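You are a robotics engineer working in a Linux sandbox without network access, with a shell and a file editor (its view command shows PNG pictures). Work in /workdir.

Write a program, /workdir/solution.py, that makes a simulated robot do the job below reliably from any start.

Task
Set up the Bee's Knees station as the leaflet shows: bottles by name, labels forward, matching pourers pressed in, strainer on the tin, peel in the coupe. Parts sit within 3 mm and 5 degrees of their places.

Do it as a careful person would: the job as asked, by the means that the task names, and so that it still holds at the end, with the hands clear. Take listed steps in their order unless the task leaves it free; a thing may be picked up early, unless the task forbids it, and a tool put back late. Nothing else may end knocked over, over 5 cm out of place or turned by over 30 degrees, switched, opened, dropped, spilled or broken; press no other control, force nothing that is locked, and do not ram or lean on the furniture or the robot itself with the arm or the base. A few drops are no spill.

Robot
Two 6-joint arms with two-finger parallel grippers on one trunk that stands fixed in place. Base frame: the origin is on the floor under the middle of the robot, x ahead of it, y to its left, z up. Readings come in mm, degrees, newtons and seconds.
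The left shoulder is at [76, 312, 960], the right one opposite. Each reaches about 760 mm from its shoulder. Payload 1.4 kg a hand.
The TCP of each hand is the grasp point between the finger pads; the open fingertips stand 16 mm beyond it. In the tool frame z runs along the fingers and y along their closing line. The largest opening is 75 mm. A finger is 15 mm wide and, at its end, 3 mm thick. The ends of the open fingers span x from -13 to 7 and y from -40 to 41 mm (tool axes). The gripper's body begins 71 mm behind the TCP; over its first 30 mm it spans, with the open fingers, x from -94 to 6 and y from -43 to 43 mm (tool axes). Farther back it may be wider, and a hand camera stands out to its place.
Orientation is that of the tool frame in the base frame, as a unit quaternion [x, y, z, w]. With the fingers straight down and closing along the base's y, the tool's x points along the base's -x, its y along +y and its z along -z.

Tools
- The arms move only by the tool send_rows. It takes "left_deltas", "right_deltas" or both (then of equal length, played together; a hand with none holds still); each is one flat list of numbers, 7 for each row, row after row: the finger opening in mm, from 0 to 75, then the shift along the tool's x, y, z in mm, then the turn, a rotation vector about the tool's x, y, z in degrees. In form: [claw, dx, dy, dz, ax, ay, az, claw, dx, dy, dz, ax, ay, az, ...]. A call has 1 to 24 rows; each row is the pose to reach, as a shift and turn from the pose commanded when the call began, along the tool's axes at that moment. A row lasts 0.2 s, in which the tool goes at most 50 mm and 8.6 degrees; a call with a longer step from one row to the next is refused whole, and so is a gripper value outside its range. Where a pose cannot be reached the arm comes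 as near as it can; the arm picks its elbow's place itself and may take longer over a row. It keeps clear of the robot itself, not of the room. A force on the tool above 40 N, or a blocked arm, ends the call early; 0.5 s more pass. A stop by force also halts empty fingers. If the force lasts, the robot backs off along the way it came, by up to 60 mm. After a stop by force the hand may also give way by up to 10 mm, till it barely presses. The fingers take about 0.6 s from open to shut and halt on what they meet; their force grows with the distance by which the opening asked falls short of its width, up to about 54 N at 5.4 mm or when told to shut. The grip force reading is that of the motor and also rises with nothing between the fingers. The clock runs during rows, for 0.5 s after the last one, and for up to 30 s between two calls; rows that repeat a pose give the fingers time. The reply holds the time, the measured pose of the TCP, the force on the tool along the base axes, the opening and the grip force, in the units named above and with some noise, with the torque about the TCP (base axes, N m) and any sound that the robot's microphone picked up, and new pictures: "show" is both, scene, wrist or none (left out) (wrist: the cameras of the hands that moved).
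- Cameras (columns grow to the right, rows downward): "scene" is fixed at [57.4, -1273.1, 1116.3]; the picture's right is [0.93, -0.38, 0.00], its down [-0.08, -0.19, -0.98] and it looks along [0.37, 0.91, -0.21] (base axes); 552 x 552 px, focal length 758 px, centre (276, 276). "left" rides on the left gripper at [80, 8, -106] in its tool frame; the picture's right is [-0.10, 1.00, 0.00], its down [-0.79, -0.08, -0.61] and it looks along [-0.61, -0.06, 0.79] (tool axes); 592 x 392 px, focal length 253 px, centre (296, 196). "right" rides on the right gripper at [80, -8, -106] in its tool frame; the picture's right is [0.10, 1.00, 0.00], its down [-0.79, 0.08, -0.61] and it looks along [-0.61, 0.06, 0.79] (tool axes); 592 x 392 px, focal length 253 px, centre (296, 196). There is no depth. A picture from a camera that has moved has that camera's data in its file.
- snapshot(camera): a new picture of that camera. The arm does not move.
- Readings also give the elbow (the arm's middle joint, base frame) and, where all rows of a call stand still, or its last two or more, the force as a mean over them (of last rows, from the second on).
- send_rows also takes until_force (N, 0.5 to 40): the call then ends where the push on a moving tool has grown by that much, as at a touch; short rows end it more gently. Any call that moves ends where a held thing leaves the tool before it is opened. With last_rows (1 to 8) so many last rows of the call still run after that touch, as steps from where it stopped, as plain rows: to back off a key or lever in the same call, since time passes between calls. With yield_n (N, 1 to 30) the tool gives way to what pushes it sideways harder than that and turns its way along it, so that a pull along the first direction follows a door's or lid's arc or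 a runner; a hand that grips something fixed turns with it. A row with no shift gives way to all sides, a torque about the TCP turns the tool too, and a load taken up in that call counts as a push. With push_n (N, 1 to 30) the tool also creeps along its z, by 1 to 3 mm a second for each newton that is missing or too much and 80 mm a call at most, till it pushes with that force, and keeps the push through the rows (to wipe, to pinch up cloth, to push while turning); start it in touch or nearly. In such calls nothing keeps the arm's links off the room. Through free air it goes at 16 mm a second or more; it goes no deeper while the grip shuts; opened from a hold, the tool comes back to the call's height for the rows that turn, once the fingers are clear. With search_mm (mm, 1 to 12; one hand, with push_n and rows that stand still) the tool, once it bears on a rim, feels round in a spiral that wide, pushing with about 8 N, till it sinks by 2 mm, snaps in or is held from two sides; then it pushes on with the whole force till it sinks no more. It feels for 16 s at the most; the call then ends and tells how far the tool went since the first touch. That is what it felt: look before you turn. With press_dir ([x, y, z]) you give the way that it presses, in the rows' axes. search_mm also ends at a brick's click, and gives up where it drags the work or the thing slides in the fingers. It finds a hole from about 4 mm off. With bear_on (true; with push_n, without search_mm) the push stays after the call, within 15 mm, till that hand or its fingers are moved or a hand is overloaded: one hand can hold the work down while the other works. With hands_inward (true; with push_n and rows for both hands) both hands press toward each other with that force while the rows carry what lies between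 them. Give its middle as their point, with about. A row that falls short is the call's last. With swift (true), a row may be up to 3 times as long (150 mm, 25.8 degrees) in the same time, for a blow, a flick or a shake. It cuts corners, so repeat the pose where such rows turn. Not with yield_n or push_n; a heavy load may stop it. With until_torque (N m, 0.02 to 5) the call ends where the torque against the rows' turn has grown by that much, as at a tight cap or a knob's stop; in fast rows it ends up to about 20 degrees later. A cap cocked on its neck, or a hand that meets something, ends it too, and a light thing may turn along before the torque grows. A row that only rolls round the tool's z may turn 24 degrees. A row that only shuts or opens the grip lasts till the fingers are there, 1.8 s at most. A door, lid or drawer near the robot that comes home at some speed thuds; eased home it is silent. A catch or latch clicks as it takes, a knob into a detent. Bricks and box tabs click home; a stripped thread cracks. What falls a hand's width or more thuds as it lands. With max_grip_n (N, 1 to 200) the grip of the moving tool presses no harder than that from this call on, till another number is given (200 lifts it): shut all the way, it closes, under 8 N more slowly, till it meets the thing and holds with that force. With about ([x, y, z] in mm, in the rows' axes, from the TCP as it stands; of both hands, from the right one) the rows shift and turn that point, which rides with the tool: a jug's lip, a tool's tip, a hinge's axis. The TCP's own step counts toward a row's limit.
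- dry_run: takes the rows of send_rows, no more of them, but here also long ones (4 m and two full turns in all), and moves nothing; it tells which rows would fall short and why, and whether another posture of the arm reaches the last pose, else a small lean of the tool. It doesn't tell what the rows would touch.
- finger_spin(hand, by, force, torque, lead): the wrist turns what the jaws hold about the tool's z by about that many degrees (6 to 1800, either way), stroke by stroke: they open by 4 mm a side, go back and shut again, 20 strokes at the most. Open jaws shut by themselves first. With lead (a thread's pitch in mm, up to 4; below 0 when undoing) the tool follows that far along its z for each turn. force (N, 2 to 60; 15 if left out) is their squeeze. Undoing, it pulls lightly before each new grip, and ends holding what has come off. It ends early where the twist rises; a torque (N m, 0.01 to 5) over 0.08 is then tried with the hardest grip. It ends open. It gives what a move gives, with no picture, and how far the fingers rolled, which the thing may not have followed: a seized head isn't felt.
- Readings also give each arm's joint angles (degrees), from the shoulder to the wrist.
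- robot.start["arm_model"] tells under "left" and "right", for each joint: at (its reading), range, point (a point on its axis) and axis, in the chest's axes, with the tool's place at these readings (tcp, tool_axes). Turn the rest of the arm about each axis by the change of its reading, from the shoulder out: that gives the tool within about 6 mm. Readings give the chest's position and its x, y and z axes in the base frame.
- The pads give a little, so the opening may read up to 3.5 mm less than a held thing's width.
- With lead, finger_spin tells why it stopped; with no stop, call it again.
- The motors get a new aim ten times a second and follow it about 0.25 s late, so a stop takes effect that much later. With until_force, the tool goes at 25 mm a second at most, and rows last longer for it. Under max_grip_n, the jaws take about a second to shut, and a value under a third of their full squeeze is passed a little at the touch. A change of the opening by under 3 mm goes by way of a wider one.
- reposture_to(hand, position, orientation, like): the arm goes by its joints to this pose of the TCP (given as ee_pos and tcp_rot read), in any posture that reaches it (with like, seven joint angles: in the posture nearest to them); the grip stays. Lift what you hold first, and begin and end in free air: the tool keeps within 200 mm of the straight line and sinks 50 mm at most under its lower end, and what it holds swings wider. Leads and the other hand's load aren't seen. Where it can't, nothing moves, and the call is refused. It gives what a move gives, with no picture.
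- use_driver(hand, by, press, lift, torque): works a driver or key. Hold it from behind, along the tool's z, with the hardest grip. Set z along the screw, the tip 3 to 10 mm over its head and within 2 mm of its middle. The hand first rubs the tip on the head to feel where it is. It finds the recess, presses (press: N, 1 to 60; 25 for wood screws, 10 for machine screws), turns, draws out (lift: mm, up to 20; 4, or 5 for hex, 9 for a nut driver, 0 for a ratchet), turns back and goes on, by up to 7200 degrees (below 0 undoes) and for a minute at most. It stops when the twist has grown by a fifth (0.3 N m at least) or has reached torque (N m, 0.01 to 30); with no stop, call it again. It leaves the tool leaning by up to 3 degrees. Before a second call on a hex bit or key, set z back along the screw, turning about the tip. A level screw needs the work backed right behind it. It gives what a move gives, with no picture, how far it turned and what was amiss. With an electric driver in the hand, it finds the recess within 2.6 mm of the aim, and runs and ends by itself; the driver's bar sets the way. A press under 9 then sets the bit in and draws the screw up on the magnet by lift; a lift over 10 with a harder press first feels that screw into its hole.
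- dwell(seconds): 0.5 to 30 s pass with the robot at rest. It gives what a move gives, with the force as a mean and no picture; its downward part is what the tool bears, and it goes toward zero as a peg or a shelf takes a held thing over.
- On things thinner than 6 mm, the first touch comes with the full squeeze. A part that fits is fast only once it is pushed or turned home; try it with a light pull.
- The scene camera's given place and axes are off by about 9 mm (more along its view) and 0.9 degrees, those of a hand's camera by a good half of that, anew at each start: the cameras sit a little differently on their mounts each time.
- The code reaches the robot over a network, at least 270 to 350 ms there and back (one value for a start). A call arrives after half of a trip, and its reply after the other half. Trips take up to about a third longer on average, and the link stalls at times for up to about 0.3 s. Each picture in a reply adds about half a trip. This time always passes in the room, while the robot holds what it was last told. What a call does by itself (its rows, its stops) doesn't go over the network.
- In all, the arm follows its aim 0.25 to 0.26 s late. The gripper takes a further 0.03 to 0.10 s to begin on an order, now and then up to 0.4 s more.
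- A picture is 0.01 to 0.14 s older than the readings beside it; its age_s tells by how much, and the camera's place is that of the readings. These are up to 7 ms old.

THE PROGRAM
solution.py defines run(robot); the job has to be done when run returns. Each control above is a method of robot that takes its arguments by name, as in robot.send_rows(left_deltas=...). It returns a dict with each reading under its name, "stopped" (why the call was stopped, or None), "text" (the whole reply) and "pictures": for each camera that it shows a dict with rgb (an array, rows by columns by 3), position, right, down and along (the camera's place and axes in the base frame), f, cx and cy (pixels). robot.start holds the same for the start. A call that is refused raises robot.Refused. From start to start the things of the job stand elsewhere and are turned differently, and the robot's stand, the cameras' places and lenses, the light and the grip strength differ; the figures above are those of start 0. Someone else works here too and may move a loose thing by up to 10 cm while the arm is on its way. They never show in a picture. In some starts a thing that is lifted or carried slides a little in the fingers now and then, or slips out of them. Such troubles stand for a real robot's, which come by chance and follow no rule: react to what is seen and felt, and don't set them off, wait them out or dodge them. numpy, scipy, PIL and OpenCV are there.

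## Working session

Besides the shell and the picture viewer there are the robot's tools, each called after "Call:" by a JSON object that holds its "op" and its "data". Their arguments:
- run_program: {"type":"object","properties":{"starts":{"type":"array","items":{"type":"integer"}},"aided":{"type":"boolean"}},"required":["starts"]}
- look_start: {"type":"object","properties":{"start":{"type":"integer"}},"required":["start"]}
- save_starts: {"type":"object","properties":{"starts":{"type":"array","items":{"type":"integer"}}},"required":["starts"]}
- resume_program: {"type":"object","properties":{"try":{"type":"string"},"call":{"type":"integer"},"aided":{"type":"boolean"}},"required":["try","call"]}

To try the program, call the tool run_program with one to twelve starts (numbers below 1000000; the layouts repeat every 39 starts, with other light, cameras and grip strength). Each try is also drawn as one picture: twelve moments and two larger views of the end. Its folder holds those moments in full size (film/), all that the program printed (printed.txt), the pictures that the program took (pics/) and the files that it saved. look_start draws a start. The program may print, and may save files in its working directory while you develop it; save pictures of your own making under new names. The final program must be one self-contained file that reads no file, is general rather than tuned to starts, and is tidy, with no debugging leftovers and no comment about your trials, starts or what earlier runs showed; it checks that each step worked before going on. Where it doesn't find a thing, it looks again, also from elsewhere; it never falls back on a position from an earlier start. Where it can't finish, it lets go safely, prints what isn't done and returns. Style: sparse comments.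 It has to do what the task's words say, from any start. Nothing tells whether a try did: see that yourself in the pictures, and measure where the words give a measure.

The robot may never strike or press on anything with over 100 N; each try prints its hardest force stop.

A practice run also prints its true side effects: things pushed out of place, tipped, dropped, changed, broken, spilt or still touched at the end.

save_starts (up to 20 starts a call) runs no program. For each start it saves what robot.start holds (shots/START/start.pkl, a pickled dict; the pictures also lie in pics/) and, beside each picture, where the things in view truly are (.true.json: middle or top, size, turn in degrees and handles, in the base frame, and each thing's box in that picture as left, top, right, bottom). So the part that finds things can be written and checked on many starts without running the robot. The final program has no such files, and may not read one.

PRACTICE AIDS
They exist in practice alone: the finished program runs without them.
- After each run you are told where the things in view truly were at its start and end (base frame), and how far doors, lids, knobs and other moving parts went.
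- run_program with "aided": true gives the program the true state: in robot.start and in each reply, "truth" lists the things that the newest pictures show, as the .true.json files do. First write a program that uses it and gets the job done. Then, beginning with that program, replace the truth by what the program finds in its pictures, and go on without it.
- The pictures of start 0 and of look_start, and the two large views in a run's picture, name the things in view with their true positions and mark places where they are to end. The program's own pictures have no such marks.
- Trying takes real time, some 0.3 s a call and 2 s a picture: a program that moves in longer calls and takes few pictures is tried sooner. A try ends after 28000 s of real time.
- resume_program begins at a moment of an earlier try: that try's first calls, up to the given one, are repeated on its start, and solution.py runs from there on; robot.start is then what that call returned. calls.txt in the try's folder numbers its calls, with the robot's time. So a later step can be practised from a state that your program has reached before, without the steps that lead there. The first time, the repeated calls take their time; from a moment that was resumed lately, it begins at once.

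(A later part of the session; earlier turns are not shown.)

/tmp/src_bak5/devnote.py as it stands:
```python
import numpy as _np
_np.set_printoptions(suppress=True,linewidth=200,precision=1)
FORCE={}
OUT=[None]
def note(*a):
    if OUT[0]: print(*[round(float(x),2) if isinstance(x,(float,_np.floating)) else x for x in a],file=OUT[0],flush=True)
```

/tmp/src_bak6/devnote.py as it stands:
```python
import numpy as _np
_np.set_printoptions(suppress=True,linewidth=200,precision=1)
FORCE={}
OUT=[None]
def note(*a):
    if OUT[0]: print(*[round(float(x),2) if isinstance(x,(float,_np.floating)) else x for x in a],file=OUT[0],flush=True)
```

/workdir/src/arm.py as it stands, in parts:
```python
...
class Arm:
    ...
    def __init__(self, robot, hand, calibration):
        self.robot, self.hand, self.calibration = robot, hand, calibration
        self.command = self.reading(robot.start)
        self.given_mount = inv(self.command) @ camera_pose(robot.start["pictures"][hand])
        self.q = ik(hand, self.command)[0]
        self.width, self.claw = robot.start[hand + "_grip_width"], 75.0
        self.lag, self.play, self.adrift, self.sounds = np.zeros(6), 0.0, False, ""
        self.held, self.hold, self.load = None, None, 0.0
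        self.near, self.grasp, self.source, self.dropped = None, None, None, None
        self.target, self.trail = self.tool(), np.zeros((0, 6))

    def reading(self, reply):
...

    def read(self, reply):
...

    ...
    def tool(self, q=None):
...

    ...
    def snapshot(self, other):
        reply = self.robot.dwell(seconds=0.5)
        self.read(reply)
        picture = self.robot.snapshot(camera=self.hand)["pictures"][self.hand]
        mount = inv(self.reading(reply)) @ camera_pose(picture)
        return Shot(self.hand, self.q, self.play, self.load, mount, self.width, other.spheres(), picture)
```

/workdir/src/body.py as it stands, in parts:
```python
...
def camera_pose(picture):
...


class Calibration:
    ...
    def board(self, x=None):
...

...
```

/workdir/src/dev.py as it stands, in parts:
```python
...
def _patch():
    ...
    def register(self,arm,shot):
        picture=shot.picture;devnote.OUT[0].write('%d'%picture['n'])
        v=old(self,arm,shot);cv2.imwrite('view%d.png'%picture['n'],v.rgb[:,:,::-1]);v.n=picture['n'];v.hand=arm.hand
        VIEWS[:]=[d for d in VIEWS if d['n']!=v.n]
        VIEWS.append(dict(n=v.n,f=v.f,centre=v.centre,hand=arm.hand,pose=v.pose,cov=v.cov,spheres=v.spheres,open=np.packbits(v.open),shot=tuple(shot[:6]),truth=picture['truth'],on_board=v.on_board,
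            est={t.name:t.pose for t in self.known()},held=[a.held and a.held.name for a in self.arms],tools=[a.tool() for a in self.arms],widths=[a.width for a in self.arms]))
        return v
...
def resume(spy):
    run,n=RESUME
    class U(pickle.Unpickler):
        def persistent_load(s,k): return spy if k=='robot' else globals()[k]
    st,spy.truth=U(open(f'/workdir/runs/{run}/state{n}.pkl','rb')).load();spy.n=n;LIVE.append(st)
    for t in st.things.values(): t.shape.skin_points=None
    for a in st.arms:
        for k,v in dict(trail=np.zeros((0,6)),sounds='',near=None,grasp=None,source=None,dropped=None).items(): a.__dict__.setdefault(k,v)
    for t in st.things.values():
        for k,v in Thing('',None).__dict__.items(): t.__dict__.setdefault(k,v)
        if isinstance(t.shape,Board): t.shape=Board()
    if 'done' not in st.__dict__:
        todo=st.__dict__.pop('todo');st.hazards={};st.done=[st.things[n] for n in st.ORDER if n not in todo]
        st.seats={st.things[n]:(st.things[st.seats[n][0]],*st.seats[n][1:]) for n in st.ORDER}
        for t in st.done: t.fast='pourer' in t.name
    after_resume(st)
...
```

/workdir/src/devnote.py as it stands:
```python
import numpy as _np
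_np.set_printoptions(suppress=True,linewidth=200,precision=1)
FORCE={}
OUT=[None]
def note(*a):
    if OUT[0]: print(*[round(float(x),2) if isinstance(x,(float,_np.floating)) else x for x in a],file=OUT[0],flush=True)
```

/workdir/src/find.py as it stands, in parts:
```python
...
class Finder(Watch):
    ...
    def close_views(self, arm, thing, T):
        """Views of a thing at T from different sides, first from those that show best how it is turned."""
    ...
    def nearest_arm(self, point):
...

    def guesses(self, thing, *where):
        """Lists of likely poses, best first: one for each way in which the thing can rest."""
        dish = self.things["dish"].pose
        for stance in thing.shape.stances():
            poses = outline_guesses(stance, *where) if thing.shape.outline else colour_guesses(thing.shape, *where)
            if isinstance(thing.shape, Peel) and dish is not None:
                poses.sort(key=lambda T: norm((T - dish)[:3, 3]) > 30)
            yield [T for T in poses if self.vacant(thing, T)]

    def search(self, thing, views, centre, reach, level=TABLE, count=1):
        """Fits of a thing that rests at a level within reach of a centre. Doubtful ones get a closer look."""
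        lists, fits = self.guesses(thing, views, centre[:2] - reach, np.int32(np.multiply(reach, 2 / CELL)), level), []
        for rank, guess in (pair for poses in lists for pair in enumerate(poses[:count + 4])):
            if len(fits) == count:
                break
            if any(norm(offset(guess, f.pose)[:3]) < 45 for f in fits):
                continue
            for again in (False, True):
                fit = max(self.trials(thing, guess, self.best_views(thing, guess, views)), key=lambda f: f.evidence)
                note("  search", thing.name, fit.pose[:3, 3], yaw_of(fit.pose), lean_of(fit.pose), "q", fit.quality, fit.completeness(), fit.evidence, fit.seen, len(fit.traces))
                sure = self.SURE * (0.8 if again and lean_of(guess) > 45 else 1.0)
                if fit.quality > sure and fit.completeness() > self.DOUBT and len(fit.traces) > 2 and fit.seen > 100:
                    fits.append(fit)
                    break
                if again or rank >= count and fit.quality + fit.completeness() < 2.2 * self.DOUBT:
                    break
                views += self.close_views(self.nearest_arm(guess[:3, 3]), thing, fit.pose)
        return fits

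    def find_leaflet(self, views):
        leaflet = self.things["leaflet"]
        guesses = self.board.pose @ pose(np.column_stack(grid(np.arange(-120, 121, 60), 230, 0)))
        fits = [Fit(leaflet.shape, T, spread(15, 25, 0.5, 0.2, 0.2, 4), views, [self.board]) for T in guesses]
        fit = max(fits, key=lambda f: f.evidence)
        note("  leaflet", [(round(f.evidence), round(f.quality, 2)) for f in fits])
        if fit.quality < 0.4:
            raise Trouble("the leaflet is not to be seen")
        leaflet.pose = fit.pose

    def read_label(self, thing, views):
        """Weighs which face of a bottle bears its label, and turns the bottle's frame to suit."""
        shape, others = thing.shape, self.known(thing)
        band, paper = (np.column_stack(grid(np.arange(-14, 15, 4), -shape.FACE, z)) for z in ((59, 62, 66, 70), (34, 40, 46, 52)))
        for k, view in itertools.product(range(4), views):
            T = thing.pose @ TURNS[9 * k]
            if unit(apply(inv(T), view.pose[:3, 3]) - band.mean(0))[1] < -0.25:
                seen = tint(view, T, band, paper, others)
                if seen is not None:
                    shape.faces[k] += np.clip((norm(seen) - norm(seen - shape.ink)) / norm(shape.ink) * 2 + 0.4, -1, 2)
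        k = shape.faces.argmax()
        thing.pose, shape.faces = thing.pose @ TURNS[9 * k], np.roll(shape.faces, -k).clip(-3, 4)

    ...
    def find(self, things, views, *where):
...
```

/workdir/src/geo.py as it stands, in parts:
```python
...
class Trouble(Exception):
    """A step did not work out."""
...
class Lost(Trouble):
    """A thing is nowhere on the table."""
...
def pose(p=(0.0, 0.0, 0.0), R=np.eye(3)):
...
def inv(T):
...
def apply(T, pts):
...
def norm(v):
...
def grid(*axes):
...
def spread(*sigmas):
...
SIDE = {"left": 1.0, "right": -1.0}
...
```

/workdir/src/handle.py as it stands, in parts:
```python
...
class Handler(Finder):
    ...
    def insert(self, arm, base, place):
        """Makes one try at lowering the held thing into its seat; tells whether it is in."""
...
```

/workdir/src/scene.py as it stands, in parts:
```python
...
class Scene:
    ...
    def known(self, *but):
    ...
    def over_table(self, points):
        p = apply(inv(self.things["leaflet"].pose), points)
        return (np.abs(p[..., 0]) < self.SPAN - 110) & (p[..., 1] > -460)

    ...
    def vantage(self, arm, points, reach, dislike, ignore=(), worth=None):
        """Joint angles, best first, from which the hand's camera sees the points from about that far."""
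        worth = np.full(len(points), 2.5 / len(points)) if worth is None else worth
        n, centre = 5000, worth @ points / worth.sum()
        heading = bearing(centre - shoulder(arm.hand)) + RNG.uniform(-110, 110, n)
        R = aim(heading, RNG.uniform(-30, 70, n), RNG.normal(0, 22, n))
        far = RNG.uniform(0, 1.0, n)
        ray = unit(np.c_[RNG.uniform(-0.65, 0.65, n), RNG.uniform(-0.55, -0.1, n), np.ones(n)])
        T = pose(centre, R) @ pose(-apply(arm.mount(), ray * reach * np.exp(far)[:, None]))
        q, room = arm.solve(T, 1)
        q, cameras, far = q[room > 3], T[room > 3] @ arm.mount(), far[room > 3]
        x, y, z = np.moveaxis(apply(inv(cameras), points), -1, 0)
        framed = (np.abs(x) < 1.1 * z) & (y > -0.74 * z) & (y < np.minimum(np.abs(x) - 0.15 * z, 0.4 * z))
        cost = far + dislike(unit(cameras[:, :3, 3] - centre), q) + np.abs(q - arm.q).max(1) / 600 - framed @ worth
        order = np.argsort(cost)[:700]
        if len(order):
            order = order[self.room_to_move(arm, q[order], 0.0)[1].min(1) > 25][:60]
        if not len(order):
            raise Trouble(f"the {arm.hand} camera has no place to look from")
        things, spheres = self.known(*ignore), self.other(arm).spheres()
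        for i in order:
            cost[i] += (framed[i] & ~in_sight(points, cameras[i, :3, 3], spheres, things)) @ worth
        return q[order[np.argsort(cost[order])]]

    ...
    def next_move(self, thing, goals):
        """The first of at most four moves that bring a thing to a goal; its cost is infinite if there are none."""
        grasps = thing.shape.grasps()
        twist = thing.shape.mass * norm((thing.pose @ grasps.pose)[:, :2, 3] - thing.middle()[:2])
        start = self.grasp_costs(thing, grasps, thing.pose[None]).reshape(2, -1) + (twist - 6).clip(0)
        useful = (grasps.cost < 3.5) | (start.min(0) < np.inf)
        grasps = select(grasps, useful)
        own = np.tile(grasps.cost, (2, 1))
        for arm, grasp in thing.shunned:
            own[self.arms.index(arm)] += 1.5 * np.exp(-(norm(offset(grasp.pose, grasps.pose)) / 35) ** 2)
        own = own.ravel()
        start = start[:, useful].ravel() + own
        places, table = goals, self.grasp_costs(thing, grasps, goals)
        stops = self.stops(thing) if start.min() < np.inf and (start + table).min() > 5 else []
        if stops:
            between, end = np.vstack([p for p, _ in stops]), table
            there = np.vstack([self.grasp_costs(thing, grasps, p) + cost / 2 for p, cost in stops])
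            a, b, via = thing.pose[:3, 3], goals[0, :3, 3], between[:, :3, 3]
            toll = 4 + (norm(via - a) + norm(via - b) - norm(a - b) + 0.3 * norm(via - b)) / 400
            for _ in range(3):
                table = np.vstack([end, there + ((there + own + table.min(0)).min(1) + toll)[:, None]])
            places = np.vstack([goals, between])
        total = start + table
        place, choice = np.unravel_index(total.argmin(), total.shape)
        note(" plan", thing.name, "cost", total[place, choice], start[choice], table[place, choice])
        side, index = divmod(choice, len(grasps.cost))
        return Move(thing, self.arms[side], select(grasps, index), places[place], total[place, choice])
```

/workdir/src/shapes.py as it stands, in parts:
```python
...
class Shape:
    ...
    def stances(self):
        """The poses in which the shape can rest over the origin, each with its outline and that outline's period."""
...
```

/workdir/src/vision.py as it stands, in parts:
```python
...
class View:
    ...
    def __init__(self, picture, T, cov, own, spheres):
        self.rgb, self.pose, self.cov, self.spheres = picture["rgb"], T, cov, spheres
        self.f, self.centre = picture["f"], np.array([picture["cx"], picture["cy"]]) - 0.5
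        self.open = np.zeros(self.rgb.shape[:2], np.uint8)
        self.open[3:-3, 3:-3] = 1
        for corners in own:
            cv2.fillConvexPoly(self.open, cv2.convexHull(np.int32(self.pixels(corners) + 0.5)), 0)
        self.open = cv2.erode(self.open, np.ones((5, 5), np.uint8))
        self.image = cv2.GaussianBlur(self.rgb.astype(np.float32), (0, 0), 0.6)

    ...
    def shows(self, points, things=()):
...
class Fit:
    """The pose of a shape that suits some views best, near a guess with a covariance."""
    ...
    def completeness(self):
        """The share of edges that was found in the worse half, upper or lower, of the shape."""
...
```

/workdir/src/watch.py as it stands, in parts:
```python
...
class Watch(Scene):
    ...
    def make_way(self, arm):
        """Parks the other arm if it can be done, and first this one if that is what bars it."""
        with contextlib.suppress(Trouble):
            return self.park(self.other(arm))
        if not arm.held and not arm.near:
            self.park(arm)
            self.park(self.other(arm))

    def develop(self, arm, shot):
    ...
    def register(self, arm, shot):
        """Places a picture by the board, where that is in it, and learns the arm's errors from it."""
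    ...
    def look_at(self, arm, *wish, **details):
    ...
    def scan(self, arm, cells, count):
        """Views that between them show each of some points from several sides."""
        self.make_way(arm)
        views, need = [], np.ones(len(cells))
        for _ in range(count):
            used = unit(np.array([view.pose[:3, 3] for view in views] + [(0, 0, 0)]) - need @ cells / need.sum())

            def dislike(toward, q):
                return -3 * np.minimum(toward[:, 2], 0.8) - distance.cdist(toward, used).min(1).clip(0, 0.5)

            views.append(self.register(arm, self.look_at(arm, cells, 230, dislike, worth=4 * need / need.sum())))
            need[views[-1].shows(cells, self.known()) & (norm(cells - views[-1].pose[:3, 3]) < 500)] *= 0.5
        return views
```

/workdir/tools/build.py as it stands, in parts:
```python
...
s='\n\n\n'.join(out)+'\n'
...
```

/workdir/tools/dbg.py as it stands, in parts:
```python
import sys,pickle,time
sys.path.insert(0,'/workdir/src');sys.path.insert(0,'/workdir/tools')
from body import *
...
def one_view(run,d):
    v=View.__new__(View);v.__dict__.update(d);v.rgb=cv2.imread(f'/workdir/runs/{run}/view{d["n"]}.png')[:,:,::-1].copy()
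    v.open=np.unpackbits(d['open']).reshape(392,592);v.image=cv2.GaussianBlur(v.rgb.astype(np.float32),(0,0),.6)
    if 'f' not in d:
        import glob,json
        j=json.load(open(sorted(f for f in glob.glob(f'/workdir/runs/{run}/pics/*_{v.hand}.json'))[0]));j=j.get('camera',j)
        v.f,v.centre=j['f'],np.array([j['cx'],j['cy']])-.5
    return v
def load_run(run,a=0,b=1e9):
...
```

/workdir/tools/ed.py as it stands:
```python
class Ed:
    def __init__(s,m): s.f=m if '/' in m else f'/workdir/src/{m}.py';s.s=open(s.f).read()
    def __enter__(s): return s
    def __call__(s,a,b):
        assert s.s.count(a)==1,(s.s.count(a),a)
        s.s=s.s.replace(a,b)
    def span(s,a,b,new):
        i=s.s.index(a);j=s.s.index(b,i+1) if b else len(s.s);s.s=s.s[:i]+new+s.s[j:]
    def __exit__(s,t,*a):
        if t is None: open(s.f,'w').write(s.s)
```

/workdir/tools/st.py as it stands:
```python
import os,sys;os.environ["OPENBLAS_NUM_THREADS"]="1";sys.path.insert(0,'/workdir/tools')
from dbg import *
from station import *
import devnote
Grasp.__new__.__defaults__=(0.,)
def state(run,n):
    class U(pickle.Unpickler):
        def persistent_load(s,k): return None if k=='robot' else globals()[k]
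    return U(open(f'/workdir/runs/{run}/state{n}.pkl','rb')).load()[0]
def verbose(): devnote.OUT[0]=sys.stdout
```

```bash
cd /workdir; cat src/station.py
```

```text
from handle import *
# ---------------------------------------------------------------- the job


class Station(Handler):
    BOTTLES = ("gin bottle", "lemon bottle", "honey bottle")
    POURERS = ("green pourer", "yellow pourer", "orange pourer")
    ORDER = BOTTLES + POURERS + ("tin", "strainer", "jigger", "coupe", "peel")

    def __init__(self, robot):
        shapes = {
            "board": Board(), "leaflet": Leaflet(), "holder": Holder(), "tin": Tin(), "jigger": Jigger(),
            "strainer": Strainer(), "dish": Dish(), "coupe": Coupe(),
            "gin bottle": Bottle((-0.35, 0.14), (-0.03, -0.05)), "lemon bottle": Bottle((0.11, 0.9), (-0.05, 0.2)),
            "honey bottle": Bottle((0.41, 0.25), (0.13, 0.07)),
            "green pourer": Pourer(158, 0.4), "yellow pourer": Pourer(50, 0.7), "orange pourer": Pourer(16, 0.6), "peel": Peel()}
        super().__init__(robot, [Thing(name, shape) for name, shape in shapes.items()])
        seats = {"strainer": ("tin", (0, 0, 110), 180), "peel": ("coupe", (0, 0, 71), 0)}
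        for x, bottle, pourer, tool in zip(Board.COLUMNS, self.BOTTLES, self.POURERS, ("tin", "jigger", "coupe")):
            seats[bottle] = "board", (x, Board.BACK, Board.FLOOR), 0
            seats[pourer] = bottle, (0, 0, Bottle.HEIGHT - Pourer.PLUG), 0
            seats[tool] = "board", (x, Board.FRONT, Board.FLOOR), 0
        self.seats = {self.things[name]: (self.things[seats[name][0]], *seats[name][1:]) for name in self.ORDER}
        self.done = []

    def todo(self):
        return [thing for thing in self.seats if thing not in self.done]

    def goals(self, thing):
        base, at, yaw = self.seats[thing]
        yaw += yaw_of(self.board.pose + base.pose * (not base.shape.round))
        return pose(base.pose[:3, 3] + self.board.pose[:3, :3] @ at, rot("z", yaw)) @ TURNS[::1 if thing.shape.round else 18 if isinstance(thing.shape, Peel) else 36]

    def stops(self, thing):
        """A pourer or the strainer can also wait in its own seat, turned any way."""
        base = self.seats[thing][0]
        ready = isinstance(thing.shape, (Pourer, Strainer)) and base in self.done
        return super().stops(thing, [(self.goals(thing)[0], base, 0.0)] * ready)

    def in_place(self, thing, share=1.0):
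        """Tells whether a thing is within that share of its tolerance."""
        middle = pose(thing.shape.middle)
        miss = offset(thing.pose @ middle, self.goals(thing) @ middle)
        miss = miss[np.abs(miss[:, 5]).argmin()] / (1, 1, 1, *[thing.shape.wobble.max()] * 2, np.inf if thing.shape.round else 1)
        note(" in place?", thing.name, miss)
        if isinstance(thing.shape, Pourer) and not thing.fast:
            return False
        return norm(miss[:2]) < share * thing.shape.slack and abs(miss[2]) < 3.5 and norm(miss[3:]) < share * 5

    def transfer(self, move):
        thing, arm, grasp, place, _ = move
        note("MOVE", thing.name, arm.hand, grasp.pose[:3, 3], lean_of(grasp.pose), "to", place[:3, 3], yaw_of(place))
        thing.shunned.append((arm, grasp))
        loose = isinstance(thing.shape, Pourer) and norm(offset(thing.pose, self.goals(thing)[0])) < 8
        self.grip(arm, thing, grasp)
        if loose:
            self.press(arm, self.goals(thing)[0])
        else:
            self.lift(arm)
            self.put(arm, self.base_under(thing, place), place)
        thing.shunned.pop()

    def base_under(self, thing, place):
        if norm((place - self.goals(thing)[0])[:3, 3]) < 10:
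            return self.seats[thing][0]
        return self.things["holder"] if isinstance(thing.shape, Pourer) and lean_of(place) < 4 and place[2, 3] > TABLE + 3 else None

    def free_hands(self):
        """Sets down what a hand still holds and draws the hands back, after a step went wrong."""
        for arm in self.arms:
            if arm.dropped:
                self.let_fall(arm.dropped)
                arm.dropped = None
            if arm.held:
                thing, arm.grasp = arm.held, arm.grasp._replace(pose=inv(arm.hold))
                if arm.near:
                    arm.near = None
                    arm.step(raised(arm.tool(), thing.shape.hover))
                groups = [(arm.source[None], 0.0), *self.stops(thing)]
                places = np.vstack([group for group, _ in groups])
                costs = np.concatenate([[cost] * len(group) for group, cost in groups])
                costs += self.ease(arm, thing, grasp_table((places @ arm.grasp.pose, *arm.grasp[1:])))
                place = places[(costs + norm((places - thing.pose)[:, :3, 3]) / 300).argmin()]
                note("SET DOWN", thing.name, place[:3, 3])
                self.put(arm, self.base_under(thing, place), place)
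            elif arm.near:
                self.let_go(arm)

    def locate(self, thing):
        """Measures a thing, and looks for it if it is not where it was."""
        if thing is self.board:
            thing.doubt = -0.5
            return self.find_board(self.nearest_arm(thing.middle()))
        try:
            self.inspect(thing)
        except Trouble as trouble:
            note("REFIND", trouble)
            levels = [TABLE, TABLE + Board.TOP] + ([self.goals(thing)[0, 2, 3]] if thing in self.seats else [])
            self.refind(thing, levels)
            self.inspect(thing)

    def settle_doubts(self):
        for thing in self.things.values():
            if thing.doubt > 1 or thing in self.hazards:
                note("DOUBT", thing.name, thing.doubt)
                self.locate(thing)
                if thing in self.done and not self.in_place(thing):
                    self.done.remove(thing)

    def make_room(self, thing):
        """Moves away a neighbour that keeps the hands from a thing."""
        for other in sorted(self.todo(), key=lambda t: norm(t.middle() - thing.middle()))[1:5]:
            T, other.pose = other.pose, raised(other.pose, -TABLE)
            helps = self.next_move(thing, self.goals(thing)).cost < np.inf
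            other.pose = T
            far = [group for group, cost in self.stops(other) if norm((group[0] - thing.pose)[:3, 3]) > 160] if helps else []
            if far:
                self.locate(other)
                move = self.next_move(other, np.vstack(far))
                if move.cost < np.inf:
                    self.transfer(move)
                    return self.locate(other)
        raise Trouble(f"no grasp takes the {thing.name} to its place")

    def bring(self, thing):
        """Moves a thing till it is seen in its place."""
        trouble = Trouble(f"the {thing.name} does not stay in its place")
        for attempt in range(13):
            try:
                self.free_hands()
                self.locate(thing)
                if self.in_place(thing, 0.5 + 0.04 * attempt) or thing.fast or any(self.seats[t][0] is thing for t in self.done):
                    return self.done.append(thing)
                if attempt == 12:
                    break
                self.settle_doubts()
                move = self.next_move(thing, self.goals(thing))
                if move.cost < np.inf:
                    self.transfer(move)
                else:
                    self.make_room(thing)
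            except Lost:
                raise
            except FAULTS as error:
                note("TROUBLE", error)
                trouble = error
        raise trouble

    def next_thing(self):
        """The leaflet leaves the order free only among the bottles and among the pourers."""
        todo = self.todo()
        alike = [thing for thing in todo if type(thing.shape) is type(todo[0].shape)]
        return next((t for t in alike if len(alike) > 1 and self.next_move(t, self.goals(t)).cost < np.inf), todo[0])

    def review(self):
        """Looks over the finished station and takes back what is no longer in its place."""
        cells = np.vstack([apply(thing.pose, thing.shape.skin()[::8]) for thing in self.done])
        views = [view for arm in self.arms for view in self.scan(arm, cells, 3)]
        for thing in self.done:
            before = thing.pose
            try:
                self.refit(thing, self.best_views(thing, before, views), 1.5, 1, 3, least=0.0)
            except Trouble:
                thing.doubt = 2.0
            if not self.in_place(thing):
                thing.doubt = 2.0
            thing.pose = before
        self.settle_doubts()

    def work(self):
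        self.find_leaflet(self.calibrate())
        self.survey()
        self.carry_on()

    def carry_on(self):
        for _ in range(2):
            if self.todo():
                while self.todo():
                    self.bring(self.next_thing())
                self.review()

    def withdraw(self):
        for arm in self.arms * 3:
            with contextlib.suppress(*FAULTS):
                self.free_hands()
                self.park(arm)


def run(robot):
    station = Station(robot)
    try:
        station.work()
    except FAULTS as trouble:
        note("STOPPED", repr(trouble))
        print(f"Stopped: {trouble}.")
    station.withdraw()
    amiss = [thing.name for thing in station.seats if thing not in station.done or not station.in_place(thing)]
    print(f"Not in place: {', '.join(amiss)}." if amiss else "The station is set up.")
```

```bash
cd /workdir; cat > /tmp/t12.py <<'E'
import glob,re,collections,numpy as np
np.set_printoptions(precision=2,suppress=True)
G=collections.defaultdict(list)
for f in glob.glob('runs/03[3-9]_*/notes.txt')+glob.glob('runs/04*/notes.txt'):
    for m in re.finditer(r'search ([a-z ]+) \[(.*?)\] (\S+) (\S+) q (\S+) (\S+) (\S+) (\S+) (\d+)',open(f).read()):
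        q,c,seen,n=float(m[5]),float(m[6]),float(m[8]),int(m[9])
        if q>.31 and c>=.18 and n>2 and seen>100: G[m[1].split()[-1],float(m[4])>45].append(c/q)
for k,v in G.items(): print(k,len(v),np.sort(v)[:6],np.median(v))
E
python /tmp/t12.py; sed -n 1,60p src/handle.py
```

```text
('holder', False) 50 [0.38 0.66 0.72 0.75 0.79 0.79] 0.9289915966386555
('tin', False) 52 [0.76 0.77 0.77 0.81 0.82 0.84] 0.9393382352941178
('jigger', False) 53 [0.7  0.73 0.74 0.76 0.77 0.78] 0.9298245614035089
('strainer', False) 53 [0.9  0.91 0.92 0.92 0.92 0.93] 0.9733333333333333
('dish', False) 49 [0.97 0.97 0.97 0.97 0.98 0.98] 0.9885057471264368
('coupe', False) 53 [0.43 0.46 0.47 0.47 0.47 0.48] 0.6078431372549019
('pourer', False) 143 [0.45 0.69 0.7  0.71 0.72 0.73] 0.8536585365853658
('peel', False) 51 [0.5  0.84 0.88 0.89 0.89 0.9 ] 0.9545454545454545
('bottle', False) 150 [0.65 0.68 0.76 0.77 0.78 0.79] 0.9287526427061311
('pourer', True) 7 [0.67 0.67 0.85 0.88 0.89 0.91] 0.8809523809523809
('tin', True) 15 [0.54 0.6  0.63 0.68 0.7  0.76] 0.7777777777777777
('jigger', True) 8 [0.68 0.71 0.72 0.85 0.85 0.9 ] 0.8526152482269505
('bottle', True) 1 [0.76] 0.7647058823529411
('coupe', True) 5 [0.75 0.84 0.85 0.9  0.97] 0.8484848484848485
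from find import *
# ---------------------------------------------------------------- handling things


def about(T, point, *sigmas):
    """The covariance of a pose that is loose by sigmas, along its own axes, about one of its points."""
    L = lever(T[:3, 3] - apply(T, point)) @ np.kron(np.eye(2), T[:3, :3])
    return L @ spread(*sigmas) @ L.T


def sliding(arm):
    """The covariance of a held thing that may have slid between the pads."""
    tool = arm.tool()
    L = lever(arm.held.pose[:3, 3] - tool[:3, 3]) @ np.kron(np.eye(2), tool[:3, :3])
    return L @ spread(5, 0, 5, 0, 7, 0) @ L.T


class Handler(Finder):
    """Takes things up and sets them down by what the cameras see."""
    SIDEWAYS = np.array([1, 1, 0, 1, 1, 1])

    def refit(self, thing, views, shift, lean, turn, point=None, least=0.22):
        """Fits a thing near its supposed pose, or farther off where that suits the views clearly better."""
        shape, others = thing.shape, self.known(thing)
        point, turn = shape.middle if point is None else point, np.array([turn, 3.0]) * (not shape.round)
        cov = about(thing.pose, point, shift, shift, shift, *lean * shape.wobble, turn[0])
        slid = next((sliding(arm) for arm in self.arms if arm.held is thing), spread(2 * shift, 2 * shift, 0, 0, 0, 0))
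        wide = 3 * cov + slid + about(thing.pose, point, 0, 0, 0, 0, 0, turn[1])
        fit, far = (best_fit(shape, thing.pose, c, views, others) for c in (cov, wide))
        note("  refit", thing.name, fit.seen, fit.quality, fit.completeness(), offset(thing.pose, fit.pose), "far", far.evidence / (fit.evidence + 1e-6))
        if far.evidence > 1.08 * fit.evidence + 4:
            fit = far
            note("  FAR", fit.quality, fit.completeness(), offset(thing.pose, fit.pose))
        if fit.quality < least:
            raise Trouble(f"the {thing.name} is not where it was")
        thing.pose = fit.pose

    def find_spout(self, thing, views):
        shape, others = thing.shape, self.known(thing)
        fits = [Fit(shape, T, about(T, shape.spot, 1, 1, 1, 3, 3, 12), views, others) for T in thing.pose @ TURNS[::3]]
        note("  spout", [(round(f.evidence), round(yaw_of(inv(thing.pose) @ f.pose))) for f in fits])
        thing.pose = max(fits, key=lambda f: f.evidence).pose

    def inspect(self, thing):
        """Measures a thing from close by."""
        arm = self.nearest_arm(thing.middle())
        views = self.close_views(arm, thing, thing.pose)
        thing.doubt = 2.0
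        self.refit(thing, views, 3, 2, 10, least=0.25)
        if isinstance(thing.shape, Pourer):
            self.find_spout(thing, views)
        if isinstance(thing.shape, Bottle):
            self.seek_label(arm, thing, views)
        thing.pose = thing.shape.settle(thing.pose)
        if lean_of(thing.pose) < 1:
            self.refit(thing, views, 1, 0.2, 4)
            thing.pose = thing.shape.settle(thing.pose)
        height = apply(thing.pose, thing.shape.skin())[:, 2].min() - TABLE
        if height < 2:
            thing.pose = raised(thing.pose, -height)
```

```bash
cd /workdir; cat > /tmp/e1.py <<'E'
import sys;sys.path.insert(0,'/workdir/tools')
from ed import Ed
with Ed('arm') as e:
    e('''        self.target, self.trail = self.tool(), np.zeros((0, 6))
''','''        self.target, self.trail, self.casts = self.tool(), np.zeros((0, 6)), []
''')
    e('''        mount = inv(self.reading(reply)) @ camera_pose(picture)
        return''','''        mount = inv(self.reading(reply)) @ camera_pose(picture)
        # The room is taken to be grey on the whole, which gives the camera's colour cast.
        self.casts.append(np.log(picture["rgb"].mean((0, 1)) + 1))
        picture = {**picture, "gains": np.exp(np.mean(self.casts) - np.mean(self.casts, 0))}
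        return''')
with Ed('vision') as e:
    e('cv2.GaussianBlur(self.rgb.astype(np.float32), (0, 0), 0.6)','cv2.GaussianBlur(np.float32(self.rgb * picture["gains"]), (0, 0), 0.6)')
with Ed('dev') as e:
    e("VIEWS.append(dict(n=v.n,","VIEWS.append(dict(n=v.n,gains=picture['gains'],")
    e("dropped=None).items()","dropped=None,casts=[]).items()")
with Ed('/workdir/tools/dbg.py') as e:
    e("reshape(392,592);v.image=cv2.GaussianBlur(v.rgb.astype(np.float32),(0,0),.6)","reshape(392,592);v.image=cv2.GaussianBlur(np.float32(v.rgb*d.get('gains',1.)),(0,0),.6)")
with Ed('scene') as e:
    e('self.SPAN - 110','self.SPAN - 50')
    e('''        if not len(order):
            raise Trouble(f"the {arm.hand} camera has no place to look from")
''','''        if not len(order):
            if reach > 350:
                raise Trouble(f"the {arm.hand} camera has no place to look from")
            return self.vantage(arm, points, 1.3 * reach, dislike, ignore, worth)
''')
with Ed('watch') as e:
    e('''            views.append(self.register(arm, self.look_at(arm, cells, 230, dislike, worth=4 * need / need.sum())))
            need[views[-1].shows(cells, self.known()) & (norm(cells - views[-1].pose[:3, 3]) < 500)] *= 0.5
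''','''            with contextlib.suppress(Trouble):
                views.append(self.register(arm, self.look_at(arm, cells, 230, dislike, worth=4 * need / need.sum())))
                need[views[-1].shows(cells, self.known()) & (norm(cells - views[-1].pose[:3, 3]) < 500)] *= 0.5
        if not views:
            raise Trouble(f"the {arm.hand} camera cannot be brought to look")
''')
with Ed('find') as e:
    e('''        """Lists of likely poses, best first: one for each way in which the thing can rest."""
        dish = self.things["dish"].pose
        for stance in thing.shape.stances():
''','''        """Lists of likely poses, best first, for each way of resting. Only a thing gone astray may have toppled."""
        dish = self.things["dish"].pose
        for stance in thing.shape.stances()[:None if self.hazards else 1]:
''')
    e('''                if fit.quality > sure and fit.completeness() > self.DOUBT and len(fit.traces) > 2 and fit.seen > 100:
''','''                whole = fit.completeness() > max(self.DOUBT, 0.7 * fit.quality * isinstance(thing.shape, Peel))
                if fit.quality > sure and whole and len(fit.traces) > 2 and fit.seen > 100:
''')
    e('''                views += self.close_views(self.nearest_arm(guess[:3, 3]), thing, fit.pose)
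''','''                with contextlib.suppress(Trouble):
                    views += self.close_views(self.nearest_arm(guess[:3, 3]), thing, fit.pose)
''')
    e.span('    def find_leaflet','    def read_label','''    def find_leaflet(self, views):
        leaflet = self.things["leaflet"]
        guesses = self.board.pose @ pose(np.column_stack(grid(np.arange(-120, 121, 60), 230, 0)))
        for arm in self.arms * 2:
            fits = [Fit(leaflet.shape, T, spread(15, 25, 0.5, 0.2, 0.2, 4), views, [self.board]) for T in guesses]
            fit = max(fits, key=lambda f: f.evidence)
            note("  leaflet", [(round(f.evidence), round(f.quality, 2)) for f in fits])
            if fit.quality > 0.4:
                leaflet.pose = fit.pose
                return
            views = views[-6:] + self.scan(arm, apply(guesses, leaflet.shape.middle), 4)
        raise Lost("the leaflet is not to be seen")

''')
    e('''        for _ in range(3):
            for arm in self.arms[::-1]:
                cells = grid(-np.arange(150, 460, 60) * SIDE[arm.hand], np.arange(-360, 61, 60), (10, 150))
''','''        for nearest in (150, 270, 90, 210):
            for arm in self.arms[::-1]:
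                cells = grid(-(nearest + np.arange(0, 301, 60)) * SIDE[arm.hand], np.arange(-360, 61, 60), (10, 150))
''')
E
python /tmp/e1.py; grep -n "def stances" -A16 src/shapes.py; grep -h "  leaflet" runs/03[3458]_*/notes.txt runs/041_*/notes.txt | python -c "
import sys,re
print(sorted(max(eval(re.sub(r'np.float64','',l.split('leaflet')[1])))[1] for l in sys.stdin)[:8])"; grep -n "def apply" -A8 src/geo.py
```

```text
169:    def stances(self):
170-        """The poses in which the shape can rest over the origin, each with its outline and that outline's period."""
171-        yield np.eye(4), self.outline, self.period
172-        if self.topples:
173-            r, z = np.array(self.PROFILE).T[:2]
174-            slope = np.arctan2(r - r[0], z)[z > z[-1] / 3].max()
175-            T = pose([-self.middle[2], 0, r[0] * np.cos(slope)], rot("y", 90 - slope / RAD))
176-            side = np.c_[z - self.middle[2], -r, np.full(len(r), apply(T, self.middle)[2])]
177-            yield T, strokes(np.vstack([side, side[::-1] * (1, -1, 1)])), 360
178-
179-
180-class ShutFingers(Shape):
181-    size_error = 0.0
182-    OUTLINE = np.array([(8.9, 1.05, 15), (8.9, 3.7, 0), (8.9, 6.2, -14), (8.9, 11.05, -26), (8.9, 16.25, -38)])
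183-
184-    def edges(self, eye):
185-        return np.vstack([crease(strokes(self.OUTLINE * (1, s, 1), (-s, 0, 0), 4, False), eye, weight=0.3) for s in (1, -1)])
[0.72, 0.72, 0.73, 0.73, 0.73, 0.73, 0.73, 0.74]
68:def apply(T, pts):
69-    pts = np.asarray(pts, float)
70-    return pts @ np.swapaxes(T[..., :3, :3], -1, -2) + (T[:3, 3] if T.ndim == 2 else T[..., None, :3, 3])
71-
72-
73-def nudge(T, x):
74-    """Shifts a pose and turns it about its own origin, both along the base axes."""
75-    return pose(T[..., :3, 3] + x[..., :3], rotvec(x[..., 3:]) @ T[..., :3, :3])
76-
```

```bash
cd /workdir; sed -n 60,230p src/handle.py; sed -n 100,186p src/shapes.py
```

```text
            thing.pose = raised(thing.pose, -height)
        thing.doubt = -0.5
        self.hazards.pop(thing, None)

    def sight(self, arm, thing, *slack):
        """Fits a thing as the arm's own camera sees it, free of the arm's errors."""
        view = self.look(arm)
        view.pose, view.cov = arm.tool() @ arm.mount(), np.zeros((6, 6))
        arm.carry()
        self.refit(thing, [view], *slack, arm.grasp.pose[:3, 3], 0.25 * 0.87 ** len(thing.shunned))

    def rehold(self, arm):
        """Takes over where the held thing was seen to sit in the hand."""
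        arm.hold = inv(arm.tool()) @ arm.held.pose
        slid = offset(arm.grasp.pose, inv(arm.hold)) / (1, 1, 1, *arm.held.shape.wobble, 1)
        note("  slid", slid)
        if norm(slid) > 12:
            raise Slip(f"the {arm.held.name} slid in the fingers")

    def grip(self, arm, thing, grasp):
        shape, G = thing.shape, grasp.pose
        self.make_way(arm)
        arm.claw, arm.grasp = grasp.opening, grasp
        self.go(arm, [arm.solve(backed(thing.pose @ G, shape.approach))[0]])
        self.sight(arm, thing, 3, 0.3, 0.7)
        if self.hazards:
            raise Trouble("something has been moved")
        arm.near = shape
        arm.step(backed(thing.pose @ G, 42))
        arm.step(backed(thing.pose @ G, 24))
        self.sight(arm, thing, 1.5, 0.2, 0.7)
        for back in (12, 5):
            arm.step(backed(thing.pose @ G, back))
        arm.glide(thing.pose @ G, 1.3)
        # The arm creeps on for a moment, and would roll the thing if a finger touched it by then.
        arm.set_claw(grasp.width + 5.5)
        arm.set_claw(0.0, max_grip_n=shape.squeeze)
        note(" gripped", arm.width, grasp.width)
        if abs(arm.width - grasp.width) > 5 or arm.width < 0.4 * grasp.width:
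            raise Trouble(f"the fingers missed the {thing.name}")
        arm.held, arm.hold, arm.load, arm.source = thing, inv(arm.tool()) @ thing.pose, shape.mass, thing.pose
        arm.hold[1, 3] -= apply(arm.hold, G[:3, 3])[1]
        arm.carry()

    def lift(self, arm):
        thing, T = arm.held, arm.target
        for height in (6, 16, thing.shape.lift):
            if arm.step(raised(T, height))[2] > 16:
                thing.fast = True
                arm.step(T)
                self.let_go(arm)
                raise Trouble(f"the {thing.name} is fast")
        arm.near = None
        self.sight(arm, thing, 1.0, 0.3, 0.7)
        self.rehold(arm)

    def observe(self, arm, base, place):
        """Learns from the other hand's camera where the thing in a hand is over its place."""
        thing, watcher, views = arm.held, self.other(arm), []
        skin = thing.shape.skin()
        skin = skin[skin[:, 2] < 85][::2]
        points = np.vstack([apply(thing.pose, skin), apply(raised(place, thing.shape.hover - 6), skin * (1, 1, 0))])

        def dislike(toward, q):
            used = unit(np.array([(view.pose[:3, 3] - place[:3, 3]) * (1, 1, 0) for view in views] + [UP]))
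            return 2 * np.abs(toward[:, 2] - 0.5) + 2.5 * np.abs(unit(toward * (1, 1, 0)) @ used.T).max(1) ** 2

        for _ in range(3):
            with contextlib.suppress(Trouble):
                views.append(self.register(watcher, self.look_at(watcher, points, 140, dislike, [thing])))
        views.append(self.look(arm))
        if base is not self.board:
            self.refit(base, views, 1.0, 0.2, 0.5, least=0.18)
            for view in views:
                self.pin(view, base)
        self.refit(thing, views, 1.5, 1.0, 0.6, inv(arm.hold)[:3, 3])
        self.rehold(arm)

    def sink(self, arm, place, rim, end):
        """Lowers a held thing to a height over its place, or till it stalls under a light push; gives its height."""
        push, miss = 0.0, np.zeros(6)
        for _ in range(40):
            before = arm.height_over(place)
            if before < end or push > arm.held.shape.push:
                break
            above = before > rim - 1.5
            pace = 4.0 if not above else 0.0 if rim and rim + 1 < before < rim + 4 and norm(miss[:2]) > 0.8 else 2.0
            miss = arm.move_held(raised(place, before - pace), self.SIDEWAYS * above, push)
            sunk = before - arm.height_over(place)
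            push = 1.3 * push + 0.3 if sunk < 0.2 * pace else 0.5 * push if sunk > pace + 1 else push
        note(" down", arm.height_over(place))
        return arm.height_over(place)

    def press(self, arm, place):
        """Turns a pourer that sits loose in its bottle to its heading, pushes it home and tries it with a light pull."""
        thing, arm.sounds = arm.held, ""
        place = nudge(thing.pose, offset(thing.pose, place) * (0, 0, 0, 0, 0, 1))
        for push in (0.0, 0.0, 0.0, 2.0, 4.0, 6.0, 8.0, 11.0):
            if push < 5 or "snap" not in arm.sounds:
                arm.move_held(raised(place, arm.height_over(place)), self.SIDEWAYS, push)
                note(" pressed", push, arm.height_over(place), arm.sounds)
        arm.move_held(place, np.zeros(6), -2.5)
        note(" pulled", arm.height_over(place))
        thing.fast = "snap" in arm.sounds and arm.height_over(place) < 4.5
        self.let_go(arm)

    def insert(self, arm, base, place):
        """Makes one try at lowering the held thing into its seat; tells whether it is in."""
        thing, shape, seat = arm.held, arm.held.shape, place[:3, 3] - base.pose[:3, 3]
        arm.glide(raised(place, shape.hover) @ inv(arm.hold), 2.0, arm.hold[:3, 3])
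        self.observe(arm, base, place)
        place[:3, 3] = base.pose[:3, 3] + seat
        if norm(offset(thing.pose, raised(place, shape.hover))) > 7:
            return False
        arm.glide(raised(place, shape.depth + 6) @ inv(arm.hold), 1.2, arm.hold[:3, 3])
        if not shape.depth:
            arm.glide(raised(place, 1.0) @ inv(arm.hold), 0.8, arm.hold[:3, 3])
            return True
        return self.sink(arm, place, shape.depth, 8.5 if isinstance(base.shape, Bottle) else 0.5) < max(shape.depth - 6, 4)

    def put(self, arm, base, place):
        """Sets the held thing down, on the table or in its seat on a base, and lets go."""
        thing, shape, place = arm.held, arm.held.shape, place.copy()
        self.make_way(arm)
        self.go(arm, [arm.solve(raised(place, shape.lift) @ inv(arm.hold))[0]])
        arm.near, arm.sounds = shape, ""
        if base is None:
            with contextlib.suppress(Trouble):
                self.sight(arm, thing, 1.0, 0.3, 0.7)
                arm.hold = inv(arm.tool()) @ thing.pose
            arm.glide(raised(place, 8) @ inv(arm.hold), 2.0, arm.hold[:3, 3])
            self.sink(arm, place, 0.0, -3.0)
            return self.let_go(arm)
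        for _ in range(6):
            try:
                if self.insert(arm, base, place):
                    break
            except Slip:
                raise
            except Trouble as trouble:
                note(" again:", trouble)
                if "snap" in arm.sounds:
                    break
                arm.step(raised(place, shape.lift) @ inv(arm.hold))
        else:
            raise Trouble(f"the {thing.name} does not go into its place")
        try:
            self.let_go(arm)
        finally:
            thing.fast = "snap" in arm.sounds

    def let_go(self, arm):
        arm.target = arm.tool()
        for share in (0.5, 0.0) if arm.load > 0.1 else (0.0,):
            arm.load, arm.lag = share * arm.load, share * arm.lag
            with contextlib.suppress(Trouble):
                arm.step(arm.target, np.zeros(6))
        arm.held = None
        arm.set_claw(arm.grasp.opening)
        self.make_way(arm)
        shape, arm.near = arm.near, None
        arm.step(backed(arm.target, shape.approach))
    def __init__(self, outline):
        inside = np.zeros((800, 300), np.uint8)
        cv2.fillPoly(inside, [np.int32(np.round((np.array(outline)[:, :2] + (0, 100)) * 2))], 1)
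        self.table = (cv2.distanceTransform(1 - inside, cv2.DIST_L2, 0)
                      - cv2.distanceTransform(inside, cv2.DIST_L2, 0)) / 2

    def __call__(self, p):
        r, z = np.hypot(p[..., 0], p[..., 1]) * 2 + 0.5, p[..., 2] * 2 + 200.5
        return self.table[np.clip(z, 0, 799).astype(int), np.minimum(r, 299).astype(int)]


def hollow(profile, wall, floor):
    return [(0, 0)] + profile + [(r - wall, z) for r, z in profile[::-1] if z > floor] + [(0, floor)]


def pinches(heading, tilt, lowest, x=0.0, aside=0.0, bank=0.0, pad=(0, 0, 9)):
    """Tool poses with the pads over (x, 0), or aside of it along the closing line, and the fingertips that low."""
    R = aim(heading, tilt, bank)
    T = pose(np.c_[x - aside * np.sin(heading * RAD), aside * np.cos(heading * RAD), 0 * heading], R) @ inv(pose(pad))
    T[:, 2, 3] += lowest - apply(T, [(8.5, 0, 16.5), (-6.5, 0, 16.5)])[..., 2].min(1)
    return T


def from_side(headings, z):
    """Tool poses that take a shape round its axis at a height, as suits one that lies."""
    return pinches(*grid(headings, np.r_[-110:-69:10, 60:111:10]), z - 9.5)


def grasp_table(*families):
    """One Grasp of arrays, from families of (tool poses, opening, width held, costs)."""
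    rows = [(poses, *(np.full(len(poses), value, float) for value in rest)) for poses, *rest in families]
    return Grasp(*map(np.concatenate, zip(*rows)))


def select(grasps, index):
    return Grasp(*(column[index] for column in grasps))


class Shape:
    """A rigid part whose origin is the middle of its foot. It gives edges(eye), gap(points) and grasps()."""
    bounds = ((0, 0, 0), (0, 0, 0))
    round, topples, period = False, False, 360
    outline, size_error = None, 0.006
    mass, squeeze, push = 0.0, 25, 3.0
    approach, lift, hover, depth = 60.0, 32.0, 22.0, 14.0
    steep, fronts, slack, wobble = 0.5, [], 6.0, np.ones(2)

    def __init__(self):
        low, high = np.array(self.bounds, float)
        self.middle, self.half = (low + high) / 2, (high - low) / 2
        self.skin_points = None

    def skin(self):
        """Points all over the surface."""
        if self.skin_points is None:
            p = np.stack(grid(*[np.arange(a, b + 0.1, 1.5) for a, b in zip(*self.bounds)]), 1)
            p = p[np.abs(self.gap(p)) < 1.0]
            p = p[np.argsort(-norm(p - self.middle))]
            self.skin_points = p[np.unique(np.floor(p / 13), axis=0, return_index=True)[1]]
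        return self.skin_points

    def turn(self, T, R):
        """Turns a pose about the shape's middle."""
        return T @ pose(self.middle, R) @ pose(-self.middle)

    def settle(self, T):
        """A nearly upright pose is taken to be upright."""
        return T if lean_of(T) > 4 else self.turn(T, T[:3, :3].T @ rot("z", yaw_of(T)))

    def stances(self):
        """The poses in which the shape can rest over the origin, each with its outline and that outline's period."""
        yield np.eye(4), self.outline, self.period
        if self.topples:
            r, z = np.array(self.PROFILE).T[:2]
            slope = np.arctan2(r - r[0], z)[z > z[-1] / 3].max()
            T = pose([-self.middle[2], 0, r[0] * np.cos(slope)], rot("y", 90 - slope / RAD))
            side = np.c_[z - self.middle[2], -r, np.full(len(r), apply(T, self.middle)[2])]
            yield T, strokes(np.vstack([side, side[::-1] * (1, -1, 1)])), 360


class ShutFingers(Shape):
    size_error = 0.0
    OUTLINE = np.array([(8.9, 1.05, 15), (8.9, 3.7, 0), (8.9, 6.2, -14), (8.9, 11.05, -26), (8.9, 16.25, -38)])

    def edges(self, eye):
        return np.vstack([crease(strokes(self.OUTLINE * (1, s, 1), (-s, 0, 0), 4, False), eye, weight=0.3) for s in (1, -1)])
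```

```bash
cd /workdir; cat > /tmp/e1.py <<'E'
import sys;sys.path.insert(0,'/workdir/tools')
from ed import Ed
with Ed('find') as e:
    e('thing.shape.stances()[:None if self.hazards else 1]','itertools.islice(thing.shape.stances(), None if self.hazards else 1)')
    e('apply(guesses, leaflet.shape.middle), 4)','guesses[:, :3, 3] + leaflet.shape.middle, 4)')
E
python /tmp/e1.py; python tools/build.py dev; cat > /tmp/t7.py <<'E'
import sys,re,glob;sys.path.insert(0,'/workdir/tools')
from st import *
run='041_start63';s=state(run,192);V=load_run(run,0,104)[0]
for h in SIDE:
    c=[np.log(v.rgb.mean((0,1))+1) for v in V if v.hand==h];g=np.exp(np.mean(c)-np.mean(c,0));print(h,g)
    for v in V:
        if v.hand==h: v.image=np.float32(v.image*g)
V=V[14:];verbose();s.close_views=lambda *a:[];s.nearest_arm=lambda p:None
for n in ('peel','yellow pourer','green pourer'): s.things[n].pose=None
for n in ('green pourer','yellow pourer','peel'):
    s.find([s.things[n]],V,apply(s.things['leaflet'].pose,(0,-170,0)),(320,600))
E
python /tmp/t7.py
```

```text
2346 lines
left [1.01 1.   0.98]
right [1.17 0.97 0.88]
  search green pourer [ 423.67 -298.36  744.94] -87.57 0.79 q 0.59 0.48 129.83 318.4 4
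  search yellow pourer [ 319.93 -229.49  740.45] -166.61 1.96 q 0.52 0.49 142.33 374.2 4
  search peel [ 475.62 -531.26  742.33] 101.1 0.11 q 0.41 0.38 89.18 298.0 4
```

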